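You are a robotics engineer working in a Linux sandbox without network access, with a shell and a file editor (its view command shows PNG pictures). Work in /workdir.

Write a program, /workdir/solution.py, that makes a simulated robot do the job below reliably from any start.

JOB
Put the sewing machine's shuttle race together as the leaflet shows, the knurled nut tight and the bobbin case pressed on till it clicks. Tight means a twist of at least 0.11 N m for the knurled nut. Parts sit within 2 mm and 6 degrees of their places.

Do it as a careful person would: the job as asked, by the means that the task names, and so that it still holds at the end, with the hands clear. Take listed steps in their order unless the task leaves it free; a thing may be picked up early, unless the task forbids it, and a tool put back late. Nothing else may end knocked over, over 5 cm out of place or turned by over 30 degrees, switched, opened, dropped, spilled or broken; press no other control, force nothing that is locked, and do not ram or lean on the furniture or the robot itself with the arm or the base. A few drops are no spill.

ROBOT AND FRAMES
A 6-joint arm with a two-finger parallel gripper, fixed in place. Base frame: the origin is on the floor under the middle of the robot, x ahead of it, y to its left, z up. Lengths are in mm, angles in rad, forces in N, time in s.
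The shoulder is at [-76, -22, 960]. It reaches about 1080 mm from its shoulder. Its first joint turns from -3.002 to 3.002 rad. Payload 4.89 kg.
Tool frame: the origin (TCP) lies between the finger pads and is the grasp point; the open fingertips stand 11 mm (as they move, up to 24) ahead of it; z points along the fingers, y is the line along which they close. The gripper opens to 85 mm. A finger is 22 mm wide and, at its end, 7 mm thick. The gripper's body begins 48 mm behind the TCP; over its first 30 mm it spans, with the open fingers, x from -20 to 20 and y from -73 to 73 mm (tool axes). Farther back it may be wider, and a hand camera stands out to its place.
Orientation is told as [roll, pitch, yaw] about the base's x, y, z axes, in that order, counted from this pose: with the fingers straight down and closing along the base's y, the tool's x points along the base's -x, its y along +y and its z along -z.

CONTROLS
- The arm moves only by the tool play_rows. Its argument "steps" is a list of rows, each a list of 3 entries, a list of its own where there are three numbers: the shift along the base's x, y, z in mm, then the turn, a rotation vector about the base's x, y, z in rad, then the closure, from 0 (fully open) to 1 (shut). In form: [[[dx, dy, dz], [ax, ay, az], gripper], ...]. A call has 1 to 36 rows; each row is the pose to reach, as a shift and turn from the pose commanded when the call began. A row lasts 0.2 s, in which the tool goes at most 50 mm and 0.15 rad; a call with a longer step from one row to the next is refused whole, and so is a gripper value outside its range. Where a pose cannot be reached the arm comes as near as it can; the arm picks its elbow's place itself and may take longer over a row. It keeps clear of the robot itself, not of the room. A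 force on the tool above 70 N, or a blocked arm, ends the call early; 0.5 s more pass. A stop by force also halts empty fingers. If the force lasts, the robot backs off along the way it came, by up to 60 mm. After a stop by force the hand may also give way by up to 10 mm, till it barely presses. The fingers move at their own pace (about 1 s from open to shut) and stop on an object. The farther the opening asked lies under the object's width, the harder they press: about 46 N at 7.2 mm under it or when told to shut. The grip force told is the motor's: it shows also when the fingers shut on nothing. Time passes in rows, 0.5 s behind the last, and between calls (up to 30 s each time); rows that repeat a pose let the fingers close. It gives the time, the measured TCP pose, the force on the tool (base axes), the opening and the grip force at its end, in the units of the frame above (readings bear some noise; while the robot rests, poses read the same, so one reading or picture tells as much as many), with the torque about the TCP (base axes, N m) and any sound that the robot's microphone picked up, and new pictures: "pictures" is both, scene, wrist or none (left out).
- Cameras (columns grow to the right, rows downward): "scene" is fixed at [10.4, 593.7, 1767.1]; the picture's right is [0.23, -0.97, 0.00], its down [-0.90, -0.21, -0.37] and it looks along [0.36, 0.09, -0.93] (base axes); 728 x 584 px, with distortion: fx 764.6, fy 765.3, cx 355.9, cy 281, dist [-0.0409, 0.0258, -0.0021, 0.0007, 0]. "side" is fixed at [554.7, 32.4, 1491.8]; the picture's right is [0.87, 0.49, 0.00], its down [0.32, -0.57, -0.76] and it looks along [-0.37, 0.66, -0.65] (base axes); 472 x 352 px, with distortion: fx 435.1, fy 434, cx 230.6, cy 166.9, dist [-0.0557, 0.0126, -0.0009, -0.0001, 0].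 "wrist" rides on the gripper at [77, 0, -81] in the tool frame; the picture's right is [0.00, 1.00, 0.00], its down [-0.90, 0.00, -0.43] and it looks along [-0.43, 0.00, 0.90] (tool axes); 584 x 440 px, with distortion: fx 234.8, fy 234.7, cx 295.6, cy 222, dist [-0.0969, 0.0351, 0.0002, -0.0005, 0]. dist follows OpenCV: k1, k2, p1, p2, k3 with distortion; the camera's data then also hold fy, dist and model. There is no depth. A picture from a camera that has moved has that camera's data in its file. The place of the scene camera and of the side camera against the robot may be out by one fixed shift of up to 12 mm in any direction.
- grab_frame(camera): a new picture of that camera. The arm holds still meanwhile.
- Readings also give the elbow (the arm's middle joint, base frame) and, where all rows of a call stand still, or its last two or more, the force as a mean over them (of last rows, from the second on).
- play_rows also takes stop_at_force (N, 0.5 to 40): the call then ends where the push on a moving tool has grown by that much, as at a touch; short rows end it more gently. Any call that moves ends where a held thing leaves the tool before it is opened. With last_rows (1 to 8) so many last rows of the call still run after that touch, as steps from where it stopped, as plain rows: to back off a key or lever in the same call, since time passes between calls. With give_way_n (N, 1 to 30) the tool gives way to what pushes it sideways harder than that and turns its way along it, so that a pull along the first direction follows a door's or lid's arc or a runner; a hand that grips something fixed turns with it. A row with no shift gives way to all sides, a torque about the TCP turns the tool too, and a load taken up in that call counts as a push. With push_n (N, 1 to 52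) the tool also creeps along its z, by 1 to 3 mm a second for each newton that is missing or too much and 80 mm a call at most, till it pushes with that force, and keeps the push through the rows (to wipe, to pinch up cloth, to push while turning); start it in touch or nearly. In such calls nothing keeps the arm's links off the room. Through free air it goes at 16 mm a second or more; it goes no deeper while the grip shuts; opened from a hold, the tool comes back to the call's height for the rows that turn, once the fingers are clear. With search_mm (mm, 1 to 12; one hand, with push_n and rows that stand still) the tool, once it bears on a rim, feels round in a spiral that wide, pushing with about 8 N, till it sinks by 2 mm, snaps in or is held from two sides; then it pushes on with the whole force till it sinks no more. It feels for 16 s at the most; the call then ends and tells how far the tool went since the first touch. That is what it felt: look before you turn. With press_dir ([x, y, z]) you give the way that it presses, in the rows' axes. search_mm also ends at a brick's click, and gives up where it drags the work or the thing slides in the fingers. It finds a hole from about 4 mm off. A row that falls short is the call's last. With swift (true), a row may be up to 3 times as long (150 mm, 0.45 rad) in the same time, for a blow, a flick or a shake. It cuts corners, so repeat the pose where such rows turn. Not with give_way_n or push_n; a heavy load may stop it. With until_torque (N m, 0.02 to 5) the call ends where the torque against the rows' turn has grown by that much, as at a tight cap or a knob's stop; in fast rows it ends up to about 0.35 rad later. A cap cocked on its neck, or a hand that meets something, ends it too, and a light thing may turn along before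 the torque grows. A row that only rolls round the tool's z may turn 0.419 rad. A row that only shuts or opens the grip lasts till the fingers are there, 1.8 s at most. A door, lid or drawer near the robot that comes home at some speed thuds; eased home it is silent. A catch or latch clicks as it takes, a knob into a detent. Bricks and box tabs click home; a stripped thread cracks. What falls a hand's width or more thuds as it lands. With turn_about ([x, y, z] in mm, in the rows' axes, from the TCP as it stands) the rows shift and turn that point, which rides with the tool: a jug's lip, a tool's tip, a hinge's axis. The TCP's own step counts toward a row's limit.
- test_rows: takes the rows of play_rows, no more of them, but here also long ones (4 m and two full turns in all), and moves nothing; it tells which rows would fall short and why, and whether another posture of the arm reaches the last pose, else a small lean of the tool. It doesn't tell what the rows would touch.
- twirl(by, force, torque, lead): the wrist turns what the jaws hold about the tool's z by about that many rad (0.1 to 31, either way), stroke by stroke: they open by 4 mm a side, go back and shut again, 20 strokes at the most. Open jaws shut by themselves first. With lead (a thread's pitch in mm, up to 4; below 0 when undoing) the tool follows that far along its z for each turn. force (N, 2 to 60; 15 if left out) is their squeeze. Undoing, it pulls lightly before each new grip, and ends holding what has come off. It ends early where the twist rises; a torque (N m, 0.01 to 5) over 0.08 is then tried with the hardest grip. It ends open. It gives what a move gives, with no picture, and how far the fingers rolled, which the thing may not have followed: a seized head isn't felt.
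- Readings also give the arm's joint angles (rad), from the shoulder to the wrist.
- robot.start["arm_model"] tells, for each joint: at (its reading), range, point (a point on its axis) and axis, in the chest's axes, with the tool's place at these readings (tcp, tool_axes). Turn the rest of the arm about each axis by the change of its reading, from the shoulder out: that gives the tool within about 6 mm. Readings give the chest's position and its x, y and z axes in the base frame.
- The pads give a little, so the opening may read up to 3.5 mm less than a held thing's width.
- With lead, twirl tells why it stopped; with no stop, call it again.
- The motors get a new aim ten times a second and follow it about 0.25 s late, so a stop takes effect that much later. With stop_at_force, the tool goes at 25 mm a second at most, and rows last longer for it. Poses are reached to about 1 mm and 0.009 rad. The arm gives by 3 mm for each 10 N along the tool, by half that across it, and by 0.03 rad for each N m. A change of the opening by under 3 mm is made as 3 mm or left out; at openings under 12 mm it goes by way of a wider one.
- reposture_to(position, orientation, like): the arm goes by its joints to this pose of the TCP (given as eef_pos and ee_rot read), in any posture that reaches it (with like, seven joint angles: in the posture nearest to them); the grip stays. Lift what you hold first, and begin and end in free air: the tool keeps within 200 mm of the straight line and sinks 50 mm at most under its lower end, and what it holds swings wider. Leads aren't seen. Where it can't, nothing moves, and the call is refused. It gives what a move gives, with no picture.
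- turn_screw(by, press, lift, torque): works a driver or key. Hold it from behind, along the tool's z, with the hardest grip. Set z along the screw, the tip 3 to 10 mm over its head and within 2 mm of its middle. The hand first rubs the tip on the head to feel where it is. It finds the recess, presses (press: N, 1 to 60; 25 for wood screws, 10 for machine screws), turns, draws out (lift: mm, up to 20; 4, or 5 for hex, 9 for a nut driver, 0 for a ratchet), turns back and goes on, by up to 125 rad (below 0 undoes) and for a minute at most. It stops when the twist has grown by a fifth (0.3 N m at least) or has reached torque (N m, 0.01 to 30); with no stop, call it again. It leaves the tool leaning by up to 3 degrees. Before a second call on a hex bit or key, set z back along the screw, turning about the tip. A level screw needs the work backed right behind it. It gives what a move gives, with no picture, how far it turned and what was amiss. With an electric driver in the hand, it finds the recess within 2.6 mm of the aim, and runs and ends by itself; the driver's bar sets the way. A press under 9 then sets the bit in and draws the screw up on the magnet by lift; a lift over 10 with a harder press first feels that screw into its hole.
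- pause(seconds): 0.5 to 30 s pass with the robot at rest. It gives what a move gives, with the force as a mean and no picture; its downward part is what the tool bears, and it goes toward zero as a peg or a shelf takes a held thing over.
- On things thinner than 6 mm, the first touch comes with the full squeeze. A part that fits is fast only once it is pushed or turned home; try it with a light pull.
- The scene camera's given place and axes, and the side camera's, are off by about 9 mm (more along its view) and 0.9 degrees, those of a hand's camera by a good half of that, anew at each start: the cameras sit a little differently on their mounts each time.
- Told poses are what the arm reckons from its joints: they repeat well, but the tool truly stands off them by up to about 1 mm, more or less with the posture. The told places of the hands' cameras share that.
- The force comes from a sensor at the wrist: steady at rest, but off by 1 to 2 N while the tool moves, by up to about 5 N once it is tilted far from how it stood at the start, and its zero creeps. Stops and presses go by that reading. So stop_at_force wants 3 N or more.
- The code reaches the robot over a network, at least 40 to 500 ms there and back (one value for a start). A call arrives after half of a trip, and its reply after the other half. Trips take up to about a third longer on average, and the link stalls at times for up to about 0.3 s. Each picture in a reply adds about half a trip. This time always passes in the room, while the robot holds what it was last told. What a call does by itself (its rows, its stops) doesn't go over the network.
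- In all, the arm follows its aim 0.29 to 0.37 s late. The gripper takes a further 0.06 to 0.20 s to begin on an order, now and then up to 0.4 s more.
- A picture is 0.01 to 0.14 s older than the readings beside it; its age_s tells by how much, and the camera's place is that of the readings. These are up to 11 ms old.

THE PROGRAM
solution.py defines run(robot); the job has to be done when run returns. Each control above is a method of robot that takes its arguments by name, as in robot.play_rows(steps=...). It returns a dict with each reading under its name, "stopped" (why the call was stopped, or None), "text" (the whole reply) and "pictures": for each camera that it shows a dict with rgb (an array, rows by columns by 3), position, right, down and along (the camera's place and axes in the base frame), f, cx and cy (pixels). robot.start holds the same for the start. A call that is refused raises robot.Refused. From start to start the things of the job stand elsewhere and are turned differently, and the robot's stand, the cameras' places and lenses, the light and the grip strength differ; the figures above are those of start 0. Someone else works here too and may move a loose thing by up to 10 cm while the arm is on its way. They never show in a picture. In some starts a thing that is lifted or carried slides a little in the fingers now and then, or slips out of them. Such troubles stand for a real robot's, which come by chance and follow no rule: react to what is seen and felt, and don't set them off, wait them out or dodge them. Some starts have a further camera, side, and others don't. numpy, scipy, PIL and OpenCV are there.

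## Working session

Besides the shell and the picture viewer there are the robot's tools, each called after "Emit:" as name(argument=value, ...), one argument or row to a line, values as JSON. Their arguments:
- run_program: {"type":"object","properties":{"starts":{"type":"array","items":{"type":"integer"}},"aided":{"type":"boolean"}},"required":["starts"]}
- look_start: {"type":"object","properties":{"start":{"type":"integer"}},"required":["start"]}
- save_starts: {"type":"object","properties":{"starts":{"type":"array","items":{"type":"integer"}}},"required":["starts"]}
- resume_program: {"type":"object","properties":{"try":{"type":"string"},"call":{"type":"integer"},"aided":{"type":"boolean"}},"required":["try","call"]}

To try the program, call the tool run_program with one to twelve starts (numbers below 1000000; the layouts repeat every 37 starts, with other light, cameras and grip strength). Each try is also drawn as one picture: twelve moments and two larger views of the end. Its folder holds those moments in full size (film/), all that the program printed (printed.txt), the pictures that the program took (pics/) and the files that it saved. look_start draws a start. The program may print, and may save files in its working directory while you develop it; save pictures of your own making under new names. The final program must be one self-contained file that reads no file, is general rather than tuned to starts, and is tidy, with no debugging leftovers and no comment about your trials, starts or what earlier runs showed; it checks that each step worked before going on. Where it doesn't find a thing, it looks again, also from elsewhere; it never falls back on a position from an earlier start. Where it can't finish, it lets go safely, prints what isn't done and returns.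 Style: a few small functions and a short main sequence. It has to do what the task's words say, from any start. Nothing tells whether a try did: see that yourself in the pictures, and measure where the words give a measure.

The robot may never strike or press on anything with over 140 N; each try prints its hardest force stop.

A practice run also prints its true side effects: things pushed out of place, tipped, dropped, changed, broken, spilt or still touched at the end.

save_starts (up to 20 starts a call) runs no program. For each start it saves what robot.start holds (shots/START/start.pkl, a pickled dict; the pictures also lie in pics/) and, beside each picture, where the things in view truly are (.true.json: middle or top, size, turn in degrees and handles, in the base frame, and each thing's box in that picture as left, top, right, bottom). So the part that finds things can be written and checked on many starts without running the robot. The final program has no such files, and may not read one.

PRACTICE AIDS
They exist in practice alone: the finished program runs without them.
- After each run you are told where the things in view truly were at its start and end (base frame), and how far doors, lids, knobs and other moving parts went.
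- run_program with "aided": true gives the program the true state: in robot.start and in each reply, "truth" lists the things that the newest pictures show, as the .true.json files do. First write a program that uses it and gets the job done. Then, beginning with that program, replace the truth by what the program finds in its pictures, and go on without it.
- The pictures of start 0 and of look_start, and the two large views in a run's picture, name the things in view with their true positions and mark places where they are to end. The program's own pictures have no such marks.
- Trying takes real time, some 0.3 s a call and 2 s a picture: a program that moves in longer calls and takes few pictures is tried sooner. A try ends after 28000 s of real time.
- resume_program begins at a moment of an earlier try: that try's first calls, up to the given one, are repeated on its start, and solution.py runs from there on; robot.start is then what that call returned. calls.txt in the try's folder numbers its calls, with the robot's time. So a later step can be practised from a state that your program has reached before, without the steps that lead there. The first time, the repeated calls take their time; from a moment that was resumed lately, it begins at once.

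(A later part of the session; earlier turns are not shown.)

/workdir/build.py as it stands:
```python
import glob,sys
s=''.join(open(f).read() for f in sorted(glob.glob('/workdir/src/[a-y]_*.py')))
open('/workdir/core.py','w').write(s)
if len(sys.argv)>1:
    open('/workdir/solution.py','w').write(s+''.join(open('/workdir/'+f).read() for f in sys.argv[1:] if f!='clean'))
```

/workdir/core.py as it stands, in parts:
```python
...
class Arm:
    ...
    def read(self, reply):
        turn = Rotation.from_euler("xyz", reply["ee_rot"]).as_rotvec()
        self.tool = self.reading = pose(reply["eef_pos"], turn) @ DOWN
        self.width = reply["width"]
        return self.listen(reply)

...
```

```bash
cd /workdir && cut -c1-260 runs/017_start54/log.txt
```

```text
[2 p0 t741] race [484.1 654.1 766.7] -44.99 mount (-2.63 3.84 -6.37 | 0.2 0.0 -0.1)
[4 p1 t745] rough 0.75 0.32 (0.06 0.00 0.00 | 0.0 0.0 0.4)
[13 p5 t767] race (0.14 0.13 0.00 | 0.0 0.0 -0.4) 0.43
[19 p8 t778] race (-0.16 0.11 0.00 | 0.0 0.0 -0.1) 0.39
[19 p8 t778] inspect knurled nut @(-28.6 -24.1 37.3 | yaw 64.2 tilt 180.0) 0.42  TRUE mid(-29.5 -24.3 28.3) yaw 46 tilt 180
[19 p8 t778] plan knurled nut tool @(-32.1 -31.3 47.4 | yaw -115.8 tilt 180.0) width 19.60 goal @(-115.0 -10.4 15.3 | yaw 90.1 tilt 180.0) False  TRUE mid(-29.5 -24.3 28.3) yaw 46 tilt 180
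[23 p9 t790] before pick knurled nut @(-28.7 -24.5 37.2 | yaw 64.2 tilt 180.0) 0.43 (-0.39 0.11 0.05 | -0.0 -0.0 -0.0)  TRUE mid(-29.5 -24.3 28.3) yaw 46 tilt 180
[26 p10 t794] gripped knurled nut (0.21 -0.15 0.86 | 0.1 -0.1 -0.1) 18.40  TRUE mid(-29.5 -24.3 28.3) yaw 41 tilt 179
[31 p11 t799] in hand knurled nut @(-114.5 -10.8 29.3 | yaw 89.8 tilt 179.8) 0.42 48.72 (0.03 -0.04 0.28 | -0.0 0.0 0.1) slid @(-115.0 -8.8 25.9 | yaw 89.9 tilt 178.9) 0.52 69.08 1.26  TRUE mid(-115.0 -10.8 20.3) yaw 67 tilt 179
   <32> play_rows {'stop_at_force': 4} -> [-114.5  -18.8   28.3] F[-0.3, -0.5, 0.3] M[0.05, -0.05, 0.01] w18.4 g58.8 stopped=stopped in row 25: the force on the tool changed by as much as was ask :: 
[32 p11 t805] set down knurled nut @(-115.0 -10.4 15.3 | yaw 90.1 tilt 180.0) @(-114.4 -11.0 17.1 | yaw 89.8 tilt 179.8)  TRUE mid(-115.0 -10.8 20.3) yaw 67 tilt 179
[41 p14 t824] inspect knurled nut @(-114.5 -10.9 15.8 | yaw 35.3 tilt 180.0) 0.48  TRUE mid(-115.0 -10.8 8.3) yaw 67 tilt 180
[41 p14 t824] plan knurled nut tool @(-117.5 -28.7 22.9 | yaw 80.3 tilt 120.0) width 19.60 goal @(-122.7 -10.5 11.4 | yaw 90.1 tilt 90.0) False  TRUE mid(-115.0 -10.8 8.3) yaw 67 tilt 180
[47 p15 t844] before pick knurled nut @(-114.9 -11.6 15.8 | yaw 35.3 tilt 180.0) 0.57 (-0.77 0.29 0.06 | 0.0 0.0 0.0)  TRUE mid(-115.0 -10.8 8.3) yaw 67 tilt 180
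[50 p16 t848] gripped knurled nut (0.16 0.11 -0.09 | -0.2 -0.2 -0.0) 18.40  TRUE mid(-114.3 -10.1 8.3) yaw 57 tilt 180
[58 p17 t871] in hand knurled nut @(-122.8 -10.9 24.7 | yaw 91.1 tilt 89.7) 0.32 29.39 (0.14 0.04 0.74 | -0.0 0.0 -1.8) slid @(-120.5 -10.8 22.3 | yaw 90.7 tilt 90.1) 0.52 76.71 2.27  TRUE mid(-116.4 -10.8 24.3) yaw 88 tilt 89
   <59> play_rows {'stop_at_force': 4} -> [-129.7   -8.5   28.8] F[1.4, 0.5, 0.8] M[-0.07, 0.19, -0.05] w18.4 g58.5 stopped=stopped in row 29: the force on the tool changed by as much as was ask :: 
[59 p17 t878] set down knurled nut @(-122.7 -10.5 11.4 | yaw 90.1 tilt 90.0) @(-120.1 -10.1 7.7 | yaw 90.8 tilt 90.1)  TRUE mid(-116.4 -10.8 24.3) yaw 88 tilt 89
[68 p20 t896] inspect knurled nut @(-123.8 -11.3 10.2 | yaw 89.0 tilt 93.8) 0.47  TRUE mid(-115.7 -11.6 9.3) yaw 90 tilt 90
[68 p20 t896] plan knurled nut tool @(-101.4 -12.7 29.3 | yaw -178.8 tilt 146.1) width 19.60 goal @(-130.0 -11.8 1.0 | yaw -179.9 tilt 10.0) False  TRUE mid(-115.7 -11.6 9.3) yaw 90 tilt 90
[74 p21 t916] before pick knurled nut @(-123.6 -11.2 10.2 | yaw 89.1 tilt 93.8) 0.45 (0.03 0.03 0.18 | 0.0 0.0 -0.0)  TRUE mid(-115.7 -11.6 9.3) yaw 90 tilt 90
[77 p22 t919] gripped knurled nut (-0.49 -0.53 0.96 | 0.3 0.0 -0.0) 18.70  TRUE mid(-116.4 -10.8 9.3) yaw 90 tilt 90
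[83 p23 t932] in hand knurled nut @(-130.3 -12.9 15.4 | yaw 179.5 tilt 9.8) 0.49 44.00 (-0.23 -0.32 -0.38 | -0.0 -0.1 0.8) slid @(-130.2 -11.6 15.4 | yaw 179.6 tilt 8.4) 0.55 50.62 0.31  TRUE mid(-130.6 -10.8 23.3) yaw 112 tilt 4
   <84> play_rows {'stop_at_force': 4} -> [-129.9  -29.4   24.7] F[0.1, -1.0, -2.0] M[0.29, -0.31, 0.06] w18.4 g58.7 stopped=stopped in row 30: the force on the tool changed by as much as was ask :: 
[84 p23 t939] set down knurled nut @(-130.0 -11.8 1.0 | yaw -179.9 tilt 10.0) @(-129.6 -11.7 0.7 | yaw 179.5 tilt 9.7)  TRUE mid(-130.6 -10.8 23.3) yaw 112 tilt 4
[95 p26 t964] inspect knurled nut @(-130.4 -10.4 0.4 | yaw -163.4 tilt 0.0) 0.56  TRUE mid(-129.9 -10.1 8.3) yaw 112 tilt 0
[95 p26 t964] plan knurled nut tool @(-130.4 -10.4 26.9 | yaw -88.4 tilt 180.0) width 19.60 goal @(-38.0 -0.0 41.3 | yaw -163.4 tilt 0.0) True  TRUE mid(-129.9 -10.1 8.3) yaw 112 tilt 0
[98 p27 t975] before pick knurled nut @(-130.5 -10.4 0.4 | yaw -163.4 tilt 0.0) 0.60 (0.05 -0.02 0.02 | -0.0 -0.0 0.0)  TRUE mid(-129.9 -10.1 8.3) yaw 112 tilt 0
[101 p28 t978] gripped knurled nut (0.63 0.10 0.43 | -0.1 0.0 -0.0) 18.40  TRUE mid(-130.6 -10.8 8.3) yaw 114 tilt 1
[105 p29 t982] in hand knurled nut @(-38.1 -0.1 59.0 | yaw -163.5 tilt 0.4) 0.46 48.28 (-0.04 0.50 -0.04 | 0.0 -0.0 0.0) slid @(-37.9 1.9 56.5 | yaw -163.6 tilt 1.7) 0.49 58.35 1.05  TRUE mid(-37.9 -0.3 67.3) yaw 114 tilt 1
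[105 p29 t982] race (0.16 0.04 0.00 | 0.0 0.0 0.4) 0.47
   <110> play_rows {'stop_at_force': 4} -> [-36.9   1.   77.2] F[0.3, -0.4, -0.7] M[0.04, 0.03, 0.0] w18.4 g57.9 stopped=stopped in row 12: the force on the tool changed by as much as was ask :: 
[110 p31 t988] left 9.12 (-37.43 0.49 50.42 | -0.1 0.4 -163.3)
   <113> play_rows {'stop_at_force': 4} -> [-37.5   1.1  73.2] F[-1.5, 0.6, -0.9] M[-0.01, 0.04, 0.01] w18.4 g59.0 stopped=stopped in row 14: the force on the tool changed by as much as was ask :: 
[113 p32 t992] left 5.12 (-37.83 0.48 46.42 | 0.3 -0.2 -163.3)
   <114> twirl {'by': 31, 'torque': 0.16, 'lead': 0.8} -> [-37.    0.8  71. ] F[-0.5, 0.1, -0.3] M[-0.03, -0.09, 0.0] w28.6 g0.0 stopped=None :: mean force: [-0.36, -0.09, -0.41] / fingers rolled: 18.326 / strokes: 7
   <115> twirl {'by': 31, 'torque': 0.16, 'lead': 0.8} -> [-37.3   0.8  69.6] F[-0.3, -0.3, -0.2] M[0.03, -0.02, -0.01] w28.6 g0.0 stopped=None :: mean force: [-0.28, -0.5, -0.32] / fingers rolled: 15.708 / strokes: 6
   <116> twirl {'by': 31, 'torque': 0.16, 'lead': 0.8} -> [-37.3   0.8  69.6] F[-0.7, -0.1, 0.0] M[0.02, -0.12, 0.0] w28.6 g0.0 stopped=the twist at the wrist rose to the torque asked for :: mean force: [-0.68, -0.08, -0.11] / fingers rolled: 3.543 / strokes: 
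[124 p35 t1170] race (0.46 0.01 0.00 | 0.0 0.0 -0.5) 0.42
[124 p35 t1170] inspect knurled nut @(-37.6 0.1 41.9 | yaw 36.8 tilt 0.0) 0.51  TRUE mid(-37.9 0.3 49.3) yaw 103 tilt 0
[124 p35 t1170] SEATED knurled nut @(-37.6 0.1 41.9 | yaw 36.8 tilt 0.0) (-37.64 0.08 41.87 | -0.0 0.0 36.8)  TRUE mid(-37.9 0.3 49.3) yaw 103 tilt 0
[143 p44 t1208] inspect bobbin case @(-208.1 172.4 32.2 | yaw -66.4 tilt 92.6) 0.19  TRUE mid(-155.3 45.4 10.3) yaw 66 tilt 90
[149 p47 t1227] inspect bobbin case @(-101.4 156.7 16.0 | yaw -102.5 tilt 149.4) 0.19  TRUE mid(-155.3 45.4 10.3) yaw 66 tilt 90
[155 p50 t1248] inspect bobbin case @(-144.4 48.1 12.1 | yaw 75.3 tilt 87.8) 0.45  TRUE mid(-155.3 45.4 10.3) yaw 66 tilt 90
[155 p50 t1248] plan bobbin case tool @(-155.1 52.2 36.1 | yaw -22.4 tilt 177.8) width 24.50 goal @(114.4 -29.8 7.0 | yaw 55.0 tilt 35.0) False  TRUE mid(-155.3 45.4 10.3) yaw 66 tilt 90
[158 p51 t1259] before pick bobbin case @(-144.5 47.9 12.1 | yaw 75.3 tilt 87.8) 0.44 (0.02 0.20 0.05 | 0.1 -0.0 -0.0)  TRUE mid(-155.3 45.4 10.3) yaw 66 tilt 90
[161 p52 t1263] gripped bobbin case (-0.34 -0.25 -0.35 | 0.1 0.0 -0.0) 23.50  TRUE mid(-154.6 44.7 10.3) yaw 67 tilt 90
[169 p53 t1277] in hand bobbin case @(114.2 -29.4 20.2 | yaw 54.9 tilt 34.3) 0.46 76.76 (0.07 -0.36 0.53 | -0.0 0.0 2.2) slid @(114.7 -26.8 20.4 | yaw 54.1 tilt 38.1) 0.53 100.27 1.49  TRUE mid(108.5 -21.4 25.3) yaw 52 tilt 37
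   <170> play_rows {'stop_at_force': 4} -> [108.7 -40.8  30.1] F[0.4, -0.6, -1.5] M[0.11, -0.29, 0.07] w23.5 g58.2 stopped=stopped in row 27: the force on the tool changed by as much as was ask :: 
[170 p53 t1284] set down bobbin case @(114.4 -29.8 7.0 | yaw 55.0 tilt 35.0) @(114.7 -28.9 7.1 | yaw 55.0 tilt 34.3)  TRUE mid(108.5 -21.4 25.3) yaw 52 tilt 37
[181 p56 t1309] inspect bobbin case @(111.1 -33.1 -0.3 | yaw 37.9 tilt 0.0) 0.56  TRUE mid(106.4 -27.8 9.3) yaw 38 tilt 0
[181 p56 t1309] plan bobbin case tool @(111.1 -33.1 32.6 | yaw -67.1 tilt 180.0) width 24.50 goal @(0.0 0.0 33.2 | yaw 0.0 tilt 0.0) True  TRUE mid(106.4 -27.8 9.3) yaw 38 tilt 0
[185 p57 t1328] before pick bobbin case @(111.0 -32.9 -0.3 | yaw 38.0 tilt 0.1) 0.62 (0.08 0.20 0.04 | 0.1 0.0 0.1)  TRUE mid(106.4 -27.8 9.3) yaw 38 tilt 0
[188 p58 t1332] gripped bobbin case (-0.11 -0.68 0.05 | 0.2 -0.2 -0.2) 23.50  TRUE mid(106.4 -27.8 9.3) yaw 38 tilt 0
[192 p59 t1337] in hand bobbin case @(-0.5 0.3 54.1 | yaw -0.9 tilt 0.3) 0.50 123.55 (-0.05 0.26 0.01 | -0.0 -0.1 1.3) slid @(-0.4 1.0 53.5 | yaw -0.9 tilt 1.0) 0.50 125.46 0.18  TRUE mid(-0.4 6.7 63.3) yaw 0 tilt 1
[192 p59 t1337] race (-0.18 0.33 0.00 | 0.0 0.0 0.1) 0.53
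   <197> play_rows {'stop_at_force': 4} -> [ 0.2 -0.  77.3] F[-0.4, -0.3, 0.5] M[0.04, -0.08, 0.0] w23.5 g58.2 stopped=stopped in row 14: the force on the tool changed by as much as was ask :: 
[197 p61 t1344] left 11.18 (0.01 0.20 44.38 | 0.0 -0.1 0.1)
   <200> play_rows {'stop_at_force': 4} -> [ 1.2  0.2 77.2] F[-0.3, 0.0, 0.6] M[0.01, -0.07, 0.0] w23.5 g58.5 stopped=stopped in row 9: the force on the tool changed by as much as was aske :: 
[200 p62 t1347] left 11.08 (1.07 0.41 44.28 | 0.0 -0.1 0.1)
   <203> play_rows {'stop_at_force': 4} -> [-0.4 -0.5 66.8] F[0.1, -1.5, 1.7] M[0.03, -0.09, -0.04] w23.5 g58.6 stopped=stopped in row 24: the force on the tool changed by as much as was ask :: 
[203 p63 t1354] left 0.68 (-0.56 -0.25 33.88 | -0.0 -0.1 -0.0)
[213 p66 t1373] race (0.11 -0.24 0.00 | 0.0 0.0 -0.2) 0.48
[213 p66 t1373] inspect bobbin case @(-0.8 -1.0 34.6 | yaw 0.5 tilt 0.0) 0.58  TRUE mid(-1.0 5.9 43.3) yaw 1 tilt 0
   <219> play_rows {'stop_at_force': 4} -> [-0.8 -1.5 75.5] F[-0.3, -0.2, 1.2] M[0.04, -0.06, 0.01] w0.0 g49.4 stopped=stopped in row 25: the force on the tool changed by as much as was ask :: 
   <220> play_rows {'push_n': 14} -> [-0.9 -0.6 74.9] F[-1.2, -1.7, 14.9] M[0.0, -0.08, 0.01] w0.0 g49.2 stopped=None :: mean force: [-1.45, -1.52, 11.49]
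   <221> play_rows {'push_n': 24} -> [-0.7 -0.7 73.6] F[-2.5, -3.1, 22.5] M[-0.08, 0.0, 0.02] w0.0 g48.0 stopped=None :: mean force: [-2.45, -2.89, 21.26] / heard: snap
[232 p69 t1425] race (-0.10 0.27 0.00 | 0.0 0.0 -0.1) 0.48
[232 p69 t1425] inspect bobbin case @(-0.6 -0.2 33.2 | yaw 0.4 tilt 0.0) 0.57  TRUE mid(-0.9 7.1 42.3) yaw 1 tilt 0
[232 p69 t1425] SEATED bobbin case @(-0.6 -0.2 33.2 | yaw 0.4 tilt 0.0) (-0.61 -0.20 33.17 | 0.0 -0.0 0.4)  TRUE mid(-0.9 7.1 42.3) yaw 1 tilt 0
```

```bash
cd /workdir && python3 build.py dev.py && cat > chk.py <<'E'
import sys,glob,re
for d in sorted(glob.glob(f'runs/{sys.argv[1]}_*')):
    print(d, open(d+'/printed.txt').read().strip().replace('\n',' | ')[:300])
E
```

```text
(no output)
```

Emit:
run_program(
  starts=[59,60,62,63,64,66,69,70,71,72,73,91],
  aided=true,
)

```text
start 59: the program ran to its end; ended at 781 s after 228 calls; force stops 0; side effects: none; picture: runs/018_start59/film.png
truly, at the start (base frame, mm): shuttle hook middle [515.0, 619.0, 782.0], turned 64.0 degrees; orange bobbin middle [308.0, 689.0, 781.0], turned -45.0 degrees; race ring middle [550.0, 471.0, 769.0], turned -165.0 degrees; knurled nut middle [323.0, 834.0, 775.0], turned -53.0 degrees; bobbin case middle [557.0, 668.0, 767.0], turned -44.0 degrees
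truly, at the end (base frame, mm): shuttle hook middle [416.0, 658.0, 803.0], turned -46.0 degrees; orange bobbin middle [414.0, 655.0, 806.0], turned -46.0 degrees; race ring middle [414.0, 654.0, 809.0], turned -45.0 degrees; knurled nut middle [387.0, 682.0, 816.0], turned -65.0 degrees; bobbin case middle [419.0, 660.0, 809.0], turned -44.0 degrees; shuttle race block middle [414.0, 655.0, 792.0], turned -45.0 degrees; shuttle race work board middle [407.0, 647.0, 768.0], turned -45.0 degrees; shuttle race leaflet middle [523.0, 891.0, 891.0], turned -45.0 degrees; left table drawer middle [326.0, 750.0, 666.0], slid to 0.0 (shut 0.0, open 240.0)
truly, parts that move: left table drawer slides from 0 (shut) to 240 (open) mm: 0 at the start, 0 to 0 on the way, 0 at the end; table leaf turns from 0 (shut) to 119 (open) degrees: -0 at the start, -0 to -0 on the way, -0 at the end; thread take-up lever slides from -35 (shut) to 12 (open) mm: -35 at the start, -35 to -35 on the way, -35 at the end; needle bar slides from -3 (shut) to 29 (open) mm: 29 at the start, 29 to 29 on the way, 29 at the end; thread tension dial turns from -120 (shut) to 120 (open) degrees: 0 at the start, 0 to 0 on the way, 0 at the end; foot pressure screw turns from -180 (shut) to 180 (open) degrees: 0 at the start, 0 to 0 on the way, 0 at the end; presser foot slides from 0 (shut) to 10 (open) mm: 1 at the start, 1 to 1 on the way, 1 at the end; slide plate slides from 0 (shut) to 52 (open) mm: 0 at the start, 0 to 0 on the way, 0 at the end
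The shuttle race is together.
calls 228 pics 79 clock 780.5 cpu 124

start 60: the program ran to its end; ended at 754 s after 239 calls; force stops 0; side effects: none; picture: runs/018_start60/film.png
truly, at the start (base frame, mm): shuttle hook middle [368.0, 916.0, 773.0], turned 152.0 degrees; orange bobbin middle [307.0, 760.0, 781.0], turned -45.0 degrees; race ring middle [565.0, 645.0, 778.0], turned 83.0 degrees; knurled nut middle [454.0, 538.0, 775.0], turned 110.0 degrees; bobbin case middle [218.0, 848.0, 767.0], turned -143.0 degrees
truly, at the end (base frame, mm): shuttle hook middle [415.0, 728.0, 803.0], turned -45.0 degrees; orange bobbin middle [413.0, 725.0, 806.0], turned -46.0 degrees; race ring middle [413.0, 725.0, 809.0], turned -45.0 degrees; knurled nut middle [386.0, 752.0, 816.0], turned 108.0 degrees; bobbin case middle [418.0, 730.0, 809.0], turned -45.0 degrees; shuttle race block middle [413.0, 725.0, 792.0], turned -45.0 degrees; shuttle race work board middle [406.0, 718.0, 768.0], turned -45.0 degrees; shuttle race leaflet middle [523.0, 962.0, 891.0], turned -45.0 degrees; left table drawer middle [326.0, 821.0, 666.0], slid to 0.0 (shut 0.0, open 240.0); phone pouch middle [803.0, 816.0, 765.0], its own corners [[666.0, 730.0, 759.0], [733.0, 663.0, 759.0], [929.0, 850.0, 761.0], [850.0, 956.0, 764.0]], 100% lying open
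truly, parts that move: left table drawer slides from 0 (shut) to 240 (open) mm: 0 at the start, 0 to 0 on the way, 0 at the end; table leaf turns from 0 (shut) to 119 (open) degrees: -0 at the start, -0 to -0 on the way, -0 at the end; stitch length lever turns from 30 (shut) to -28 (open) degrees: 22 at the start, 22 to 22 on the way, 22 at the end; thread tension dial turns from -120 (shut) to 120 (open) degrees: 0 at the start, 0 to 0 on the way, 0 at the end
The shuttle race is together.
calls 239 pics 76 clock 754.2 cpu 130

start 62: the program ran to its end; ended at 666 s after 214 calls; force stops 0; side effects: none; picture: runs/018_start62/film.png
truly, at the start (base frame, mm): shuttle hook middle [353.0, 779.0, 768.0], turned 84.0 degrees; orange bobbin middle [414.0, 654.0, 781.0], turned -45.0 degrees; race ring middle [651.0, 528.0, 778.0], turned -105.0 degrees; knurled nut middle [404.0, 601.0, 775.0], turned 128.0 degrees; bobbin case middle [334.0, 670.0, 776.0], turned 71.0 degrees
truly, at the end (base frame, mm): shuttle hook middle [523.0, 621.0, 803.0], turned -46.0 degrees; orange bobbin middle [520.0, 619.0, 806.0], turned -45.0 degrees; race ring middle [520.0, 618.0, 809.0], turned -45.0 degrees; knurled nut middle [493.0, 645.0, 816.0], turned 105.0 degrees; bobbin case middle [525.0, 623.0, 809.0], turned -45.0 degrees; shuttle race block middle [520.0, 618.0, 792.0], turned -45.0 degrees; shuttle race work board middle [513.0, 612.0, 768.0], turned -45.0 degrees; shuttle race leaflet middle [629.0, 856.0, 891.0], turned -45.0 degrees; left table drawer middle [432.0, 715.0, 666.0], slid to 0.0 (shut 0.0, open 240.0)
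truly, parts that move: left table drawer slides from 0 (shut) to 240 (open) mm: 0 at the start, 0 to 0 on the way, 0 at the end; table leaf turns from 0 (shut) to 119 (open) degrees: -0 at the start, -0 to -0 on the way, -0 at the end; needle bar slides from -3 (shut) to 29 (open) mm: 29 at the start, 29 to 29 on the way, 29 at the end; foot pressure screw turns from -180 (shut) to 180 (open) degrees: 0 at the start, 0 to 0 on the way, 0 at the end; presser foot slides from 0 (shut) to 10 (open) mm: 1 at the start, 1 to 1 on the way, 1 at the end; slide plate slides from 0 (shut) to 52 (open) mm: 0 at the start, 0 to 0 on the way, 0 at the end; stitch length lever turns from 30 (shut) to -28 (open) degrees: 22 at the start, 22 to 22 on the way, 22 at the end; thread tension dial turns from -120 (shut) to 120 (open) degrees: 0 at the start, 0 to 0 on the way, 0 at the end
The shuttle race is together.
calls 214 pics 71 clock 665.6 cpu 129

start 63: the program ran to its end; ended at 771 s after 232 calls; force stops 0; side effects: none; picture: runs/018_start63/film.png
truly, at the start (base frame, mm): shuttle hook middle [317.0, 683.0, 777.0], turned 58.0 degrees; orange bobbin middle [343.0, 725.0, 781.0], turned -45.0 degrees; race ring middle [601.0, 627.0, 778.0], turned -135.0 degrees; knurled nut middle [402.0, 767.0, 775.0], turned -131.0 degrees; bobbin case middle [335.0, 884.0, 767.0], turned -38.0 degrees
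truly, at the end (base frame, mm): shuttle hook middle [452.0, 691.0, 803.0], turned -45.0 degrees; orange bobbin middle [449.0, 689.0, 806.0], turned -45.0 degrees; race ring middle [449.0, 690.0, 809.0], turned -45.0 degrees; knurled nut middle [422.0, 717.0, 816.0], turned -151.0 degrees; bobbin case middle [454.0, 694.0, 809.0], turned -45.0 degrees; shuttle race block middle [449.0, 690.0, 792.0], turned -45.0 degrees; shuttle race work board middle [442.0, 682.0, 768.0], turned -45.0 degrees; shuttle race leaflet middle [558.0, 926.0, 891.0], turned -45.0 degrees; left table drawer middle [362.0, 786.0, 666.0], slid to 0.0 (shut 0.0, open 240.0)
truly, parts that move: left table drawer slides from 0 (shut) to 240 (open) mm: 0 at the start, 0 to 0 on the way, 0 at the end; table leaf turns from 0 (shut) to 119 (open) degrees: -0 at the start, -0 to -0 on the way, -0 at the end; thread take-up lever slides from -35 (shut) to 12 (open) mm: -35 at the start, -35 to -35 on the way, -35 at the end; needle bar slides from -3 (shut) to 29 (open) mm: 29 at the start, 29 to 29 on the way, 29 at the end; thread tension dial turns from -120 (shut) to 120 (open) degrees: 0 at the start, 0 to 0 on the way, 0 at the end; foot pressure screw turns from -180 (shut) to 180 (open) degrees: 0 at the start, 0 to 0 on the way, 0 at the end; presser foot slides from 0 (shut) to 10 (open) mm: 1 at the start, 1 to 1 on the way, 1 at the end; slide plate slides from 0 (shut) to 52 (open) mm: 0 at the start, 0 to 0 on the way, 0 at the end
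The shuttle race is together.
calls 232 pics 76 clock 770.8 cpu 137

start 64: the program ran to its end; ended at 1335 s after 429 calls; force stops 0; side effects: none; picture: runs/018_start64/film.png
truly, at the start (base frame, mm): shuttle hook middle [493.0, 464.0, 777.0], turned 106.0 degrees; orange bobbin middle [272.0, 654.0, 781.0], turned -45.0 degrees; race ring middle [459.0, 688.0, 770.0], turned 132.0 degrees; knurled nut middle [438.0, 437.0, 775.0], turned 29.0 degrees; bobbin case middle [381.0, 763.0, 767.0], turned -148.0 degrees; shuttle race block middle [378.0, 619.0, 792.0], turned -45.0 degrees
truly, at the end (base frame, mm): shuttle hook middle [382.0, 621.0, 803.0], turned -44.0 degrees; orange bobbin middle [379.0, 618.0, 806.0], turned -45.0 degrees; race ring middle [379.0, 619.0, 809.0], turned -45.0 degrees; knurled nut middle [352.0, 645.0, 816.0], turned 11.0 degrees; bobbin case middle [384.0, 623.0, 809.0], turned -45.0 degrees; shuttle race block middle [379.0, 618.0, 792.0], turned -45.0 degrees; shuttle race work board middle [371.0, 612.0, 768.0], turned -45.0 degrees; shuttle race leaflet middle [488.0, 856.0, 891.0], turned -45.0 degrees; left table drawer middle [291.0, 715.0, 666.0], slid to 0.0 (shut 0.0, open 240.0)
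truly, parts that move: left table drawer slides from 0 (shut) to 240 (open) mm: 0 at the start, 0 to 0 on the way, 0 at the end; table leaf turns from 0 (shut) to 119 (open) degrees: -0 at the start, -0 to -0 on the way, -0 at the end; needle bar slides from -3 (shut) to 29 (open) mm: 29 at the start, 29 to 29 on the way, 29 at the end; presser foot slides from 0 (shut) to 10 (open) mm: 1 at the start, 1 to 1 on the way, 1 at the end; slide plate slides from 0 (shut) to 52 (open) mm: 0 at the start, 0 to 0 on the way, 0 at the end; stitch length lever turns from 30 (shut) to -28 (open) degrees: 22 at the start, 22 to 22 on the way, 22 at the end
Trying again: the fingers met something on their way to the bobbin case.
Trying again: the fingers met something on their way to the bobbin case.
Trying again: the fingers met something on their way to the bobbin case.
Trying again: the fingers met something on their way to the bobbin case.
Trying again: the fingers met something on their way to the bobbin case.
Trying again: the fingers met something on their way to the bobbin case.
Trying again: the fingers met something on their way to the bobbin case.
Trying again: the fingers met something on their way to the bobbin case.
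Trying again: the fingers met something on their way to the bobbin case.
Trying again: the fingers met something on their way to the bobbin case.
Trying again: the fingers met something on their way to the bobbin case.
Trying again: the fingers met something on their way to the bobbin case.
Trying again: the fingers met something on their way to the bobbin case.
Trying again: a move was stopped.
Stopped: the bobbin case would not go on. Not done: bobbin case
calls 429 pics 125 clock 1334.5 cpu 247

start 66: the program ran to its end; ended at 700 s after 217 calls; force stops 0; side effects: none; picture: runs/018_start66/film.png
truly, at the start (base frame, mm): shuttle hook middle [318.0, 731.0, 773.0], turned -5.0 degrees; orange bobbin middle [413.0, 654.0, 781.0], turned -45.0 degrees; race ring middle [671.0, 457.0, 769.0], turned -135.0 degrees; knurled nut middle [389.0, 603.0, 775.0], turned 118.0 degrees; bobbin case middle [553.0, 458.0, 776.0], turned -47.0 degrees
truly, at the end (base frame, mm): shuttle hook middle [522.0, 621.0, 803.0], turned -45.0 degrees; orange bobbin middle [519.0, 618.0, 806.0], turned -5.0 degrees; race ring middle [520.0, 618.0, 809.0], turned -45.0 degrees; knurled nut middle [492.0, 645.0, 816.0], turned 108.0 degrees; bobbin case middle [524.0, 623.0, 809.0], turned -44.0 degrees; shuttle race block middle [519.0, 618.0, 792.0], turned -45.0 degrees; shuttle race work board middle [512.0, 612.0, 768.0], turned -45.0 degrees; shuttle race leaflet middle [629.0, 856.0, 891.0], turned -45.0 degrees; left table drawer middle [432.0, 715.0, 666.0], slid to 0.0 (shut 0.0, open 240.0)
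truly, parts that move: left table drawer slides from 0 (shut) to 240 (open) mm: 0 at the start, 0 to 0 on the way, 0 at the end; table leaf turns from 0 (shut) to 119 (open) degrees: -0 at the start, -0 to -0 on the way, -0 at the end; needle bar slides from -3 (shut) to 29 (open) mm: 29 at the start, 29 to 29 on the way, 29 at the end; presser foot slides from 0 (shut) to 10 (open) mm: 1 at the start, 1 to 1 on the way, 1 at the end
The shuttle race is together.
calls 217 pics 74 clock 700.1 cpu 130

start 69: the program ran to its end; ended at 893 s after 309 calls; force stops 0; side effects: none; picture: runs/018_start69/film.png
truly, at the start (base frame, mm): shuttle hook middle [362.0, 561.0, 777.0], turned -32.0 degrees; orange bobbin middle [414.0, 583.0, 781.0], turned -45.0 degrees; race ring middle [446.0, 686.0, 779.0], turned -49.0 degrees; knurled nut middle [286.0, 709.0, 766.0], turned 40.0 degrees; bobbin case middle [489.0, 442.0, 776.0], turned 132.0 degrees
truly, at the end (base frame, mm): shuttle hook middle [523.0, 552.0, 803.0], turned -44.0 degrees; orange bobbin middle [521.0, 549.0, 806.0], turned -58.0 degrees; race ring middle [520.0, 549.0, 809.0], turned -45.0 degrees; knurled nut middle [493.0, 576.0, 816.0], turned 17.0 degrees; bobbin case middle [525.0, 554.0, 809.0], turned -44.0 degrees; shuttle race block middle [520.0, 549.0, 792.0], turned -45.0 degrees; shuttle race work board middle [513.0, 541.0, 768.0], turned -45.0 degrees; shuttle race leaflet middle [629.0, 785.0, 891.0], turned -45.0 degrees; left table drawer middle [432.0, 644.0, 666.0], slid to 0.0 (shut 0.0, open 240.0); phone pouch middle [909.0, 639.0, 765.0], its own corners [[773.0, 553.0, 759.0], [839.0, 486.0, 759.0], [1036.0, 673.0, 761.0], [957.0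, 779.0, 764.0]], 100% lying open
truly, parts that move: left table drawer slides from 0 (shut) to 240 (open) mm: 0 at the start, 0 to 0 on the way, 0 at the end; table leaf turns from 0 (shut) to 119 (open) degrees: -0 at the start, -0 to -0 on the way, -0 at the end; needle bar slides from -3 (shut) to 29 (open) mm: 29 at the start, 29 to 29 on the way, 29 at the end; presser foot slides from 0 (shut) to 10 (open) mm: 1 at the start, 1 to 1 on the way, 1 at the end; stitch length lever turns from 30 (shut) to -28 (open) degrees: 22 at the start, 22 to 22 on the way, 22 at the end
Trying again: the fingers met something on their way to the bobbin case.
Trying again: the fingers met something on their way to the bobbin case.
Trying again: the fingers met something on their way to the bobbin case.
The shuttle race is together.
calls 309 pics 103 clock 892.8 cpu 197

start 70: the program ran to its end; ended at 741 s after 234 calls; force stops 0; side effects: none; picture: runs/018_start70/film.png
truly, at the start (base frame, mm): shuttle hook middle [856.0, 292.0, 768.0], turned -146.0 degrees; orange bobbin middle [855.0, 170.0, 781.0], turned -90.0 degrees; race ring middle [875.0, -62.0, 773.0], turned -99.0 degrees; knurled nut middle [834.0, -180.0, 766.0], turned -64.0 degrees; bobbin case middle [956.0, 282.0, 767.0], turned 113.0 degrees
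truly, at the end (base frame, mm): shuttle hook middle [909.0, 69.0, 803.0], turned -89.0 degrees; orange bobbin middle [905.0, 69.0, 806.0], turned -90.0 degrees; race ring middle [906.0, 69.0, 809.0], turned -90.0 degrees; knurled nut middle [905.0, 108.0, 816.0], turned -81.0 degrees; bobbin case middle [912.0, 69.0, 809.0], turned -90.0 degrees; shuttle race block middle [905.0, 70.0, 792.0], turned -90.0 degrees; shuttle race work board middle [895.0, 70.0, 768.0], turned -90.0 degrees; shuttle race leaflet middle [1150.0, 158.0, 891.0], turned -91.0 degrees; left table drawer middle [911.0, 200.0, 666.0], slid to 0.0 (shut 0.0, open 240.0); phone pouch middle [1245.0, -141.0, 765.0], its own corners [[1087.0, -106.0, 759.0], [1087.0, -200.0, 759.0], [1358.0, -207.0, 761.0], [1377.0, -76.0, 764.0]], 100% lying open
truly, parts that move: left table drawer slides from 0 (shut) to 240 (open) mm: 0 at the start, 0 to 0 on the way, 0 at the end; table leaf turns from 0 (shut) to 119 (open) degrees: -0 at the start, -0 to -0 on the way, -0 at the end; needle bar slides from -3 (shut) to 29 (open) mm: 29 at the start, 29 to 29 on the way, 29 at the end; thread tension dial turns from -120 (shut) to 120 (open) degrees: 0 at the start, 0 to 0 on the way, 0 at the end; presser foot slides from 0 (shut) to 10 (open) mm: 1 at the start, 1 to 1 on the way, 1 at the end; stitch length lever turns from 30 (shut) to -28 (open) degrees: 22 at the start, 22 to 22 on the way, 22 at the end; thread take-up lever slides from -35 (shut) to 12 (open) mm: -35 at the start, -35 to -35 on the way, -35 at the end
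The shuttle race is together.
calls 234 pics 77 clock 741.2 cpu 138

start 71: the program ran to its end; ended at 783 s after 263 calls; force stops 0; side effects: none; picture: runs/018_start71/film.png
truly, at the start (base frame, mm): shuttle hook middle [252.0, 760.0, 768.0], turned -171.0 degrees; orange bobbin middle [308.0, 619.0, 781.0], turned -45.0 degrees; race ring middle [604.0, 456.0, 769.0], turned 9.0 degrees; knurled nut middle [490.0, 384.0, 775.0], turned 78.0 degrees; bobbin case middle [473.0, 715.0, 767.0], turned 50.0 degrees; shuttle race block middle [414.0, 583.0, 792.0], turned -45.0 degrees; shuttle race work board middle [407.0, 576.0, 768.0], turned -45.0 degrees; left table drawer middle [326.0, 680.0, 666.0], slid to 0.0 (shut 0.0, open 240.0)
truly, at the end (base frame, mm): shuttle hook middle [417.0, 585.0, 803.0], turned -47.0 degrees; orange bobbin middle [414.0, 583.0, 806.0], turned -44.0 degrees; race ring middle [414.0, 583.0, 809.0], turned -45.0 degrees; knurled nut middle [386.0, 610.0, 816.0], turned 67.0 degrees; bobbin case middle [419.0, 588.0, 809.0], turned -44.0 degrees; shuttle race block middle [413.0, 583.0, 792.0], turned -45.0 degrees; shuttle race work board middle [407.0, 576.0, 768.0], turned -45.0 degrees; shuttle race leaflet middle [524.0, 821.0, 891.0], turned -45.0 degrees; left table drawer middle [326.0, 680.0, 666.0], slid to 0.0 (shut 0.0, open 240.0)
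truly, parts that move: left table drawer slides from 0 (shut) to 240 (open) mm: 0 at the start, 0 to 0 on the way, 0 at the end; table leaf turns from 0 (shut) to 119 (open) degrees: -0 at the start, -0 to -0 on the way, -0 at the end; needle bar slides from -3 (shut) to 29 (open) mm: 29 at the start, 29 to 29 on the way, 29 at the end; thread tension dial turns from -120 (shut) to 120 (open) degrees: 0 at the start, 0 to 0 on the way, 0 at the end; presser foot slides from 0 (shut) to 10 (open) mm: 1 at the start, 1 to 1 on the way, 1 at the end; slide plate slides from 0 (shut) to 52 (open) mm: 0 at the start, 0 to 0 on the way, 0 at the end
The shuttle race is together.
calls 263 pics 83 clock 782.9 cpu 145

start 72: the program ran to its end; ended at 713 s after 220 calls; force stops 0; side effects: none; picture: runs/018_start72/film.png
truly, at the start (base frame, mm): shuttle hook middle [445.0, 501.0, 777.0], turned 86.0 degrees; orange bobbin middle [308.0, 689.0, 781.0], turned -45.0 degrees; race ring middle [605.0, 553.0, 772.0], turned 94.0 degrees; knurled nut middle [323.0, 590.0, 775.0], turned 75.0 degrees; bobbin case middle [225.0, 743.0, 776.0], turned -30.0 degrees; shuttle race block middle [414.0, 654.0, 792.0], turned -45.0 degrees; shuttle race work board middle [407.0, 647.0, 768.0], turned -45.0 degrees
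truly, at the end (base frame, mm): shuttle hook middle [417.0, 657.0, 803.0], turned -43.0 degrees; orange bobbin middle [415.0, 655.0, 806.0], turned -39.0 degrees; race ring middle [415.0, 655.0, 809.0], turned -45.0 degrees; knurled nut middle [387.0, 681.0, 816.0], turned 66.0 degrees; bobbin case middle [420.0, 659.0, 809.0], turned -46.0 degrees; shuttle race block middle [414.0, 654.0, 792.0], turned -45.0 degrees; shuttle race work board middle [407.0, 647.0, 768.0], turned -45.0 degrees; shuttle race leaflet middle [523.0, 891.0, 891.0], turned -45.0 degrees; left table drawer middle [326.0, 750.0, 666.0], slid to 0.0 (shut 0.0, open 240.0)
truly, parts that move: left table drawer slides from 0 (shut) to 240 (open) mm: 0 at the start, 0 to 0 on the way, 0 at the end; table leaf turns from 0 (shut) to 119 (open) degrees: -0 at the start, -0 to -0 on the way, -0 at the end; needle bar slides from -3 (shut) to 29 (open) mm: 29 at the start, 29 to 29 on the way, 29 at the end; presser foot slides from 0 (shut) to 10 (open) mm: 1 at the start, 1 to 1 on the way, 1 at the end; slide plate slides from 0 (shut) to 52 (open) mm: 0 at the start, 0 to 0 on the way, 0 at the end
The shuttle race is together.
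calls 220 pics 74 clock 713.1 cpu 125

start 73: the program ran to its end; ended at 893 s after 297 calls; force stops 0; side effects: none; picture: runs/018_start73/film.png
truly, at the start (base frame, mm): shuttle hook middle [647.0, 571.0, 783.0], turned 141.0 degrees; orange bobbin middle [414.0, 654.0, 781.0], turned -45.0 degrees; race ring middle [624.0, 442.0, 773.0], turned 126.0 degrees; knurled nut middle [405.0, 764.0, 775.0], turned -141.0 degrees; bobbin case middle [518.0, 497.0, 776.0], turned -72.0 degrees
truly, at the end (base frame, mm): shuttle hook middle [523.0, 622.0, 803.0], turned -44.0 degrees; orange bobbin middle [521.0, 619.0, 806.0], turned -46.0 degrees; race ring middle [520.0, 619.0, 809.0], turned -45.0 degrees; knurled nut middle [493.0, 646.0, 816.0], turned -163.0 degrees; bobbin case middle [525.0, 624.0, 809.0], turned -45.0 degrees; shuttle race block middle [520.0, 619.0, 792.0], turned -45.0 degrees; shuttle race work board middle [513.0, 612.0, 768.0], turned -45.0 degrees; shuttle race leaflet middle [629.0, 856.0, 891.0], turned -45.0 degrees; left table drawer middle [432.0, 715.0, 666.0], slid to 0.0 (shut 0.0, open 240.0)
truly, parts that move: left table drawer slides from 0 (shut) to 240 (open) mm: 0 at the start, 0 to 0 on the way, 0 at the end; table leaf turns from 0 (shut) to 119 (open) degrees: -0 at the start, -0 to -0 on the way, -0 at the end; foot pressure screw turns from -180 (shut) to 180 (open) degrees: 0 at the start, 0 to 0 on the way, 0 at the end; stitch length lever turns from 30 (shut) to -28 (open) degrees: 22 at the start, 22 to 22 on the way, 22 at the end; presser foot slides from 0 (shut) to 10 (open) mm: 1 at the start, 1 to 1 on the way, 1 at the end
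Trying again: a move was stopped.
Trying again: the race ring does not come up.
Trying again: a move was stopped.
Trying again: a move was stopped.
The shuttle race is together.
calls 297 pics 99 clock 893.1 cpu 186

start 91: the program ran to its end; ended at 811 s after 263 calls; force stops 0; side effects: none; picture: runs/018_start91/film.png
truly, at the start (base frame, mm): shuttle hook middle [399.0, 626.0, 777.0], turned -98.0 degrees; orange bobbin middle [378.0, 690.0, 781.0], turned -45.0 degrees; race ring middle [612.0, 670.0, 770.0], turned -41.0 degrees; knurled nut middle [533.0, 468.0, 775.0], turned 177.0 degrees; bobbin case middle [407.0, 795.0, 777.0], turned 21.0 degrees
truly, at the end (base frame, mm): shuttle hook middle [487.0, 658.0, 803.0], turned -44.0 degrees; orange bobbin middle [485.0, 655.0, 806.0], turned -45.0 degrees; race ring middle [484.0, 655.0, 809.0], turned -45.0 degrees; knurled nut middle [457.0, 681.0, 816.0], turned 151.0 degrees; bobbin case middle [489.0, 660.0, 809.0], turned -45.0 degrees; shuttle race block middle [484.0, 654.0, 792.0], turned -45.0 degrees; shuttle race work board middle [477.0, 647.0, 768.0], turned -45.0 degrees; shuttle race leaflet middle [593.0, 892.0, 891.0], turned -45.0 degrees; left table drawer middle [397.0, 751.0, 666.0], slid to 0.0 (shut 0.0, open 240.0); phone pouch middle [874.0, 746.0, 765.0], its own corners [[737.0, 659.0, 759.0], [804.0, 592.0, 759.0], [1000.0, 779.0, 761.0], [921.0, 885.0, 764.0]], 100% lying open
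truly, parts that move: left table drawer slides from 0 (shut) to 240 (open) mm: 0 at the start, 0 to 0 on the way, 0 at the end; table leaf turns from 0 (shut) to 119 (open) degrees: -0 at the start, -0 to -0 on the way, -0 at the end; needle bar slides from -3 (shut) to 29 (open) mm: 29 at the start, 29 to 29 on the way, 29 at the end; thread tension dial turns from -120 (shut) to 120 (open) degrees: 0 at the start, 0 to 0 on the way, 0 at the end; foot pressure screw turns from -180 (shut) to 180 (open) degrees: 0 at the start, 0 to 0 on the way, 0 at the end; presser foot slides from 0 (shut) to 10 (open) mm: 1 at the start, 1 to 1 on the way, 1 at the end; slide plate slides from 0 (shut) to 52 (open) mm: 0 at the start, 0 to 0 on the way, 0 at the end; stitch length lever turns from 30 (shut) to -28 (open) degrees: 22 at the start, 22 to 22 on the way, 22 at the end
The shuttle race is together.
calls 263 pics 92 clock 810.7 cpu 146
```

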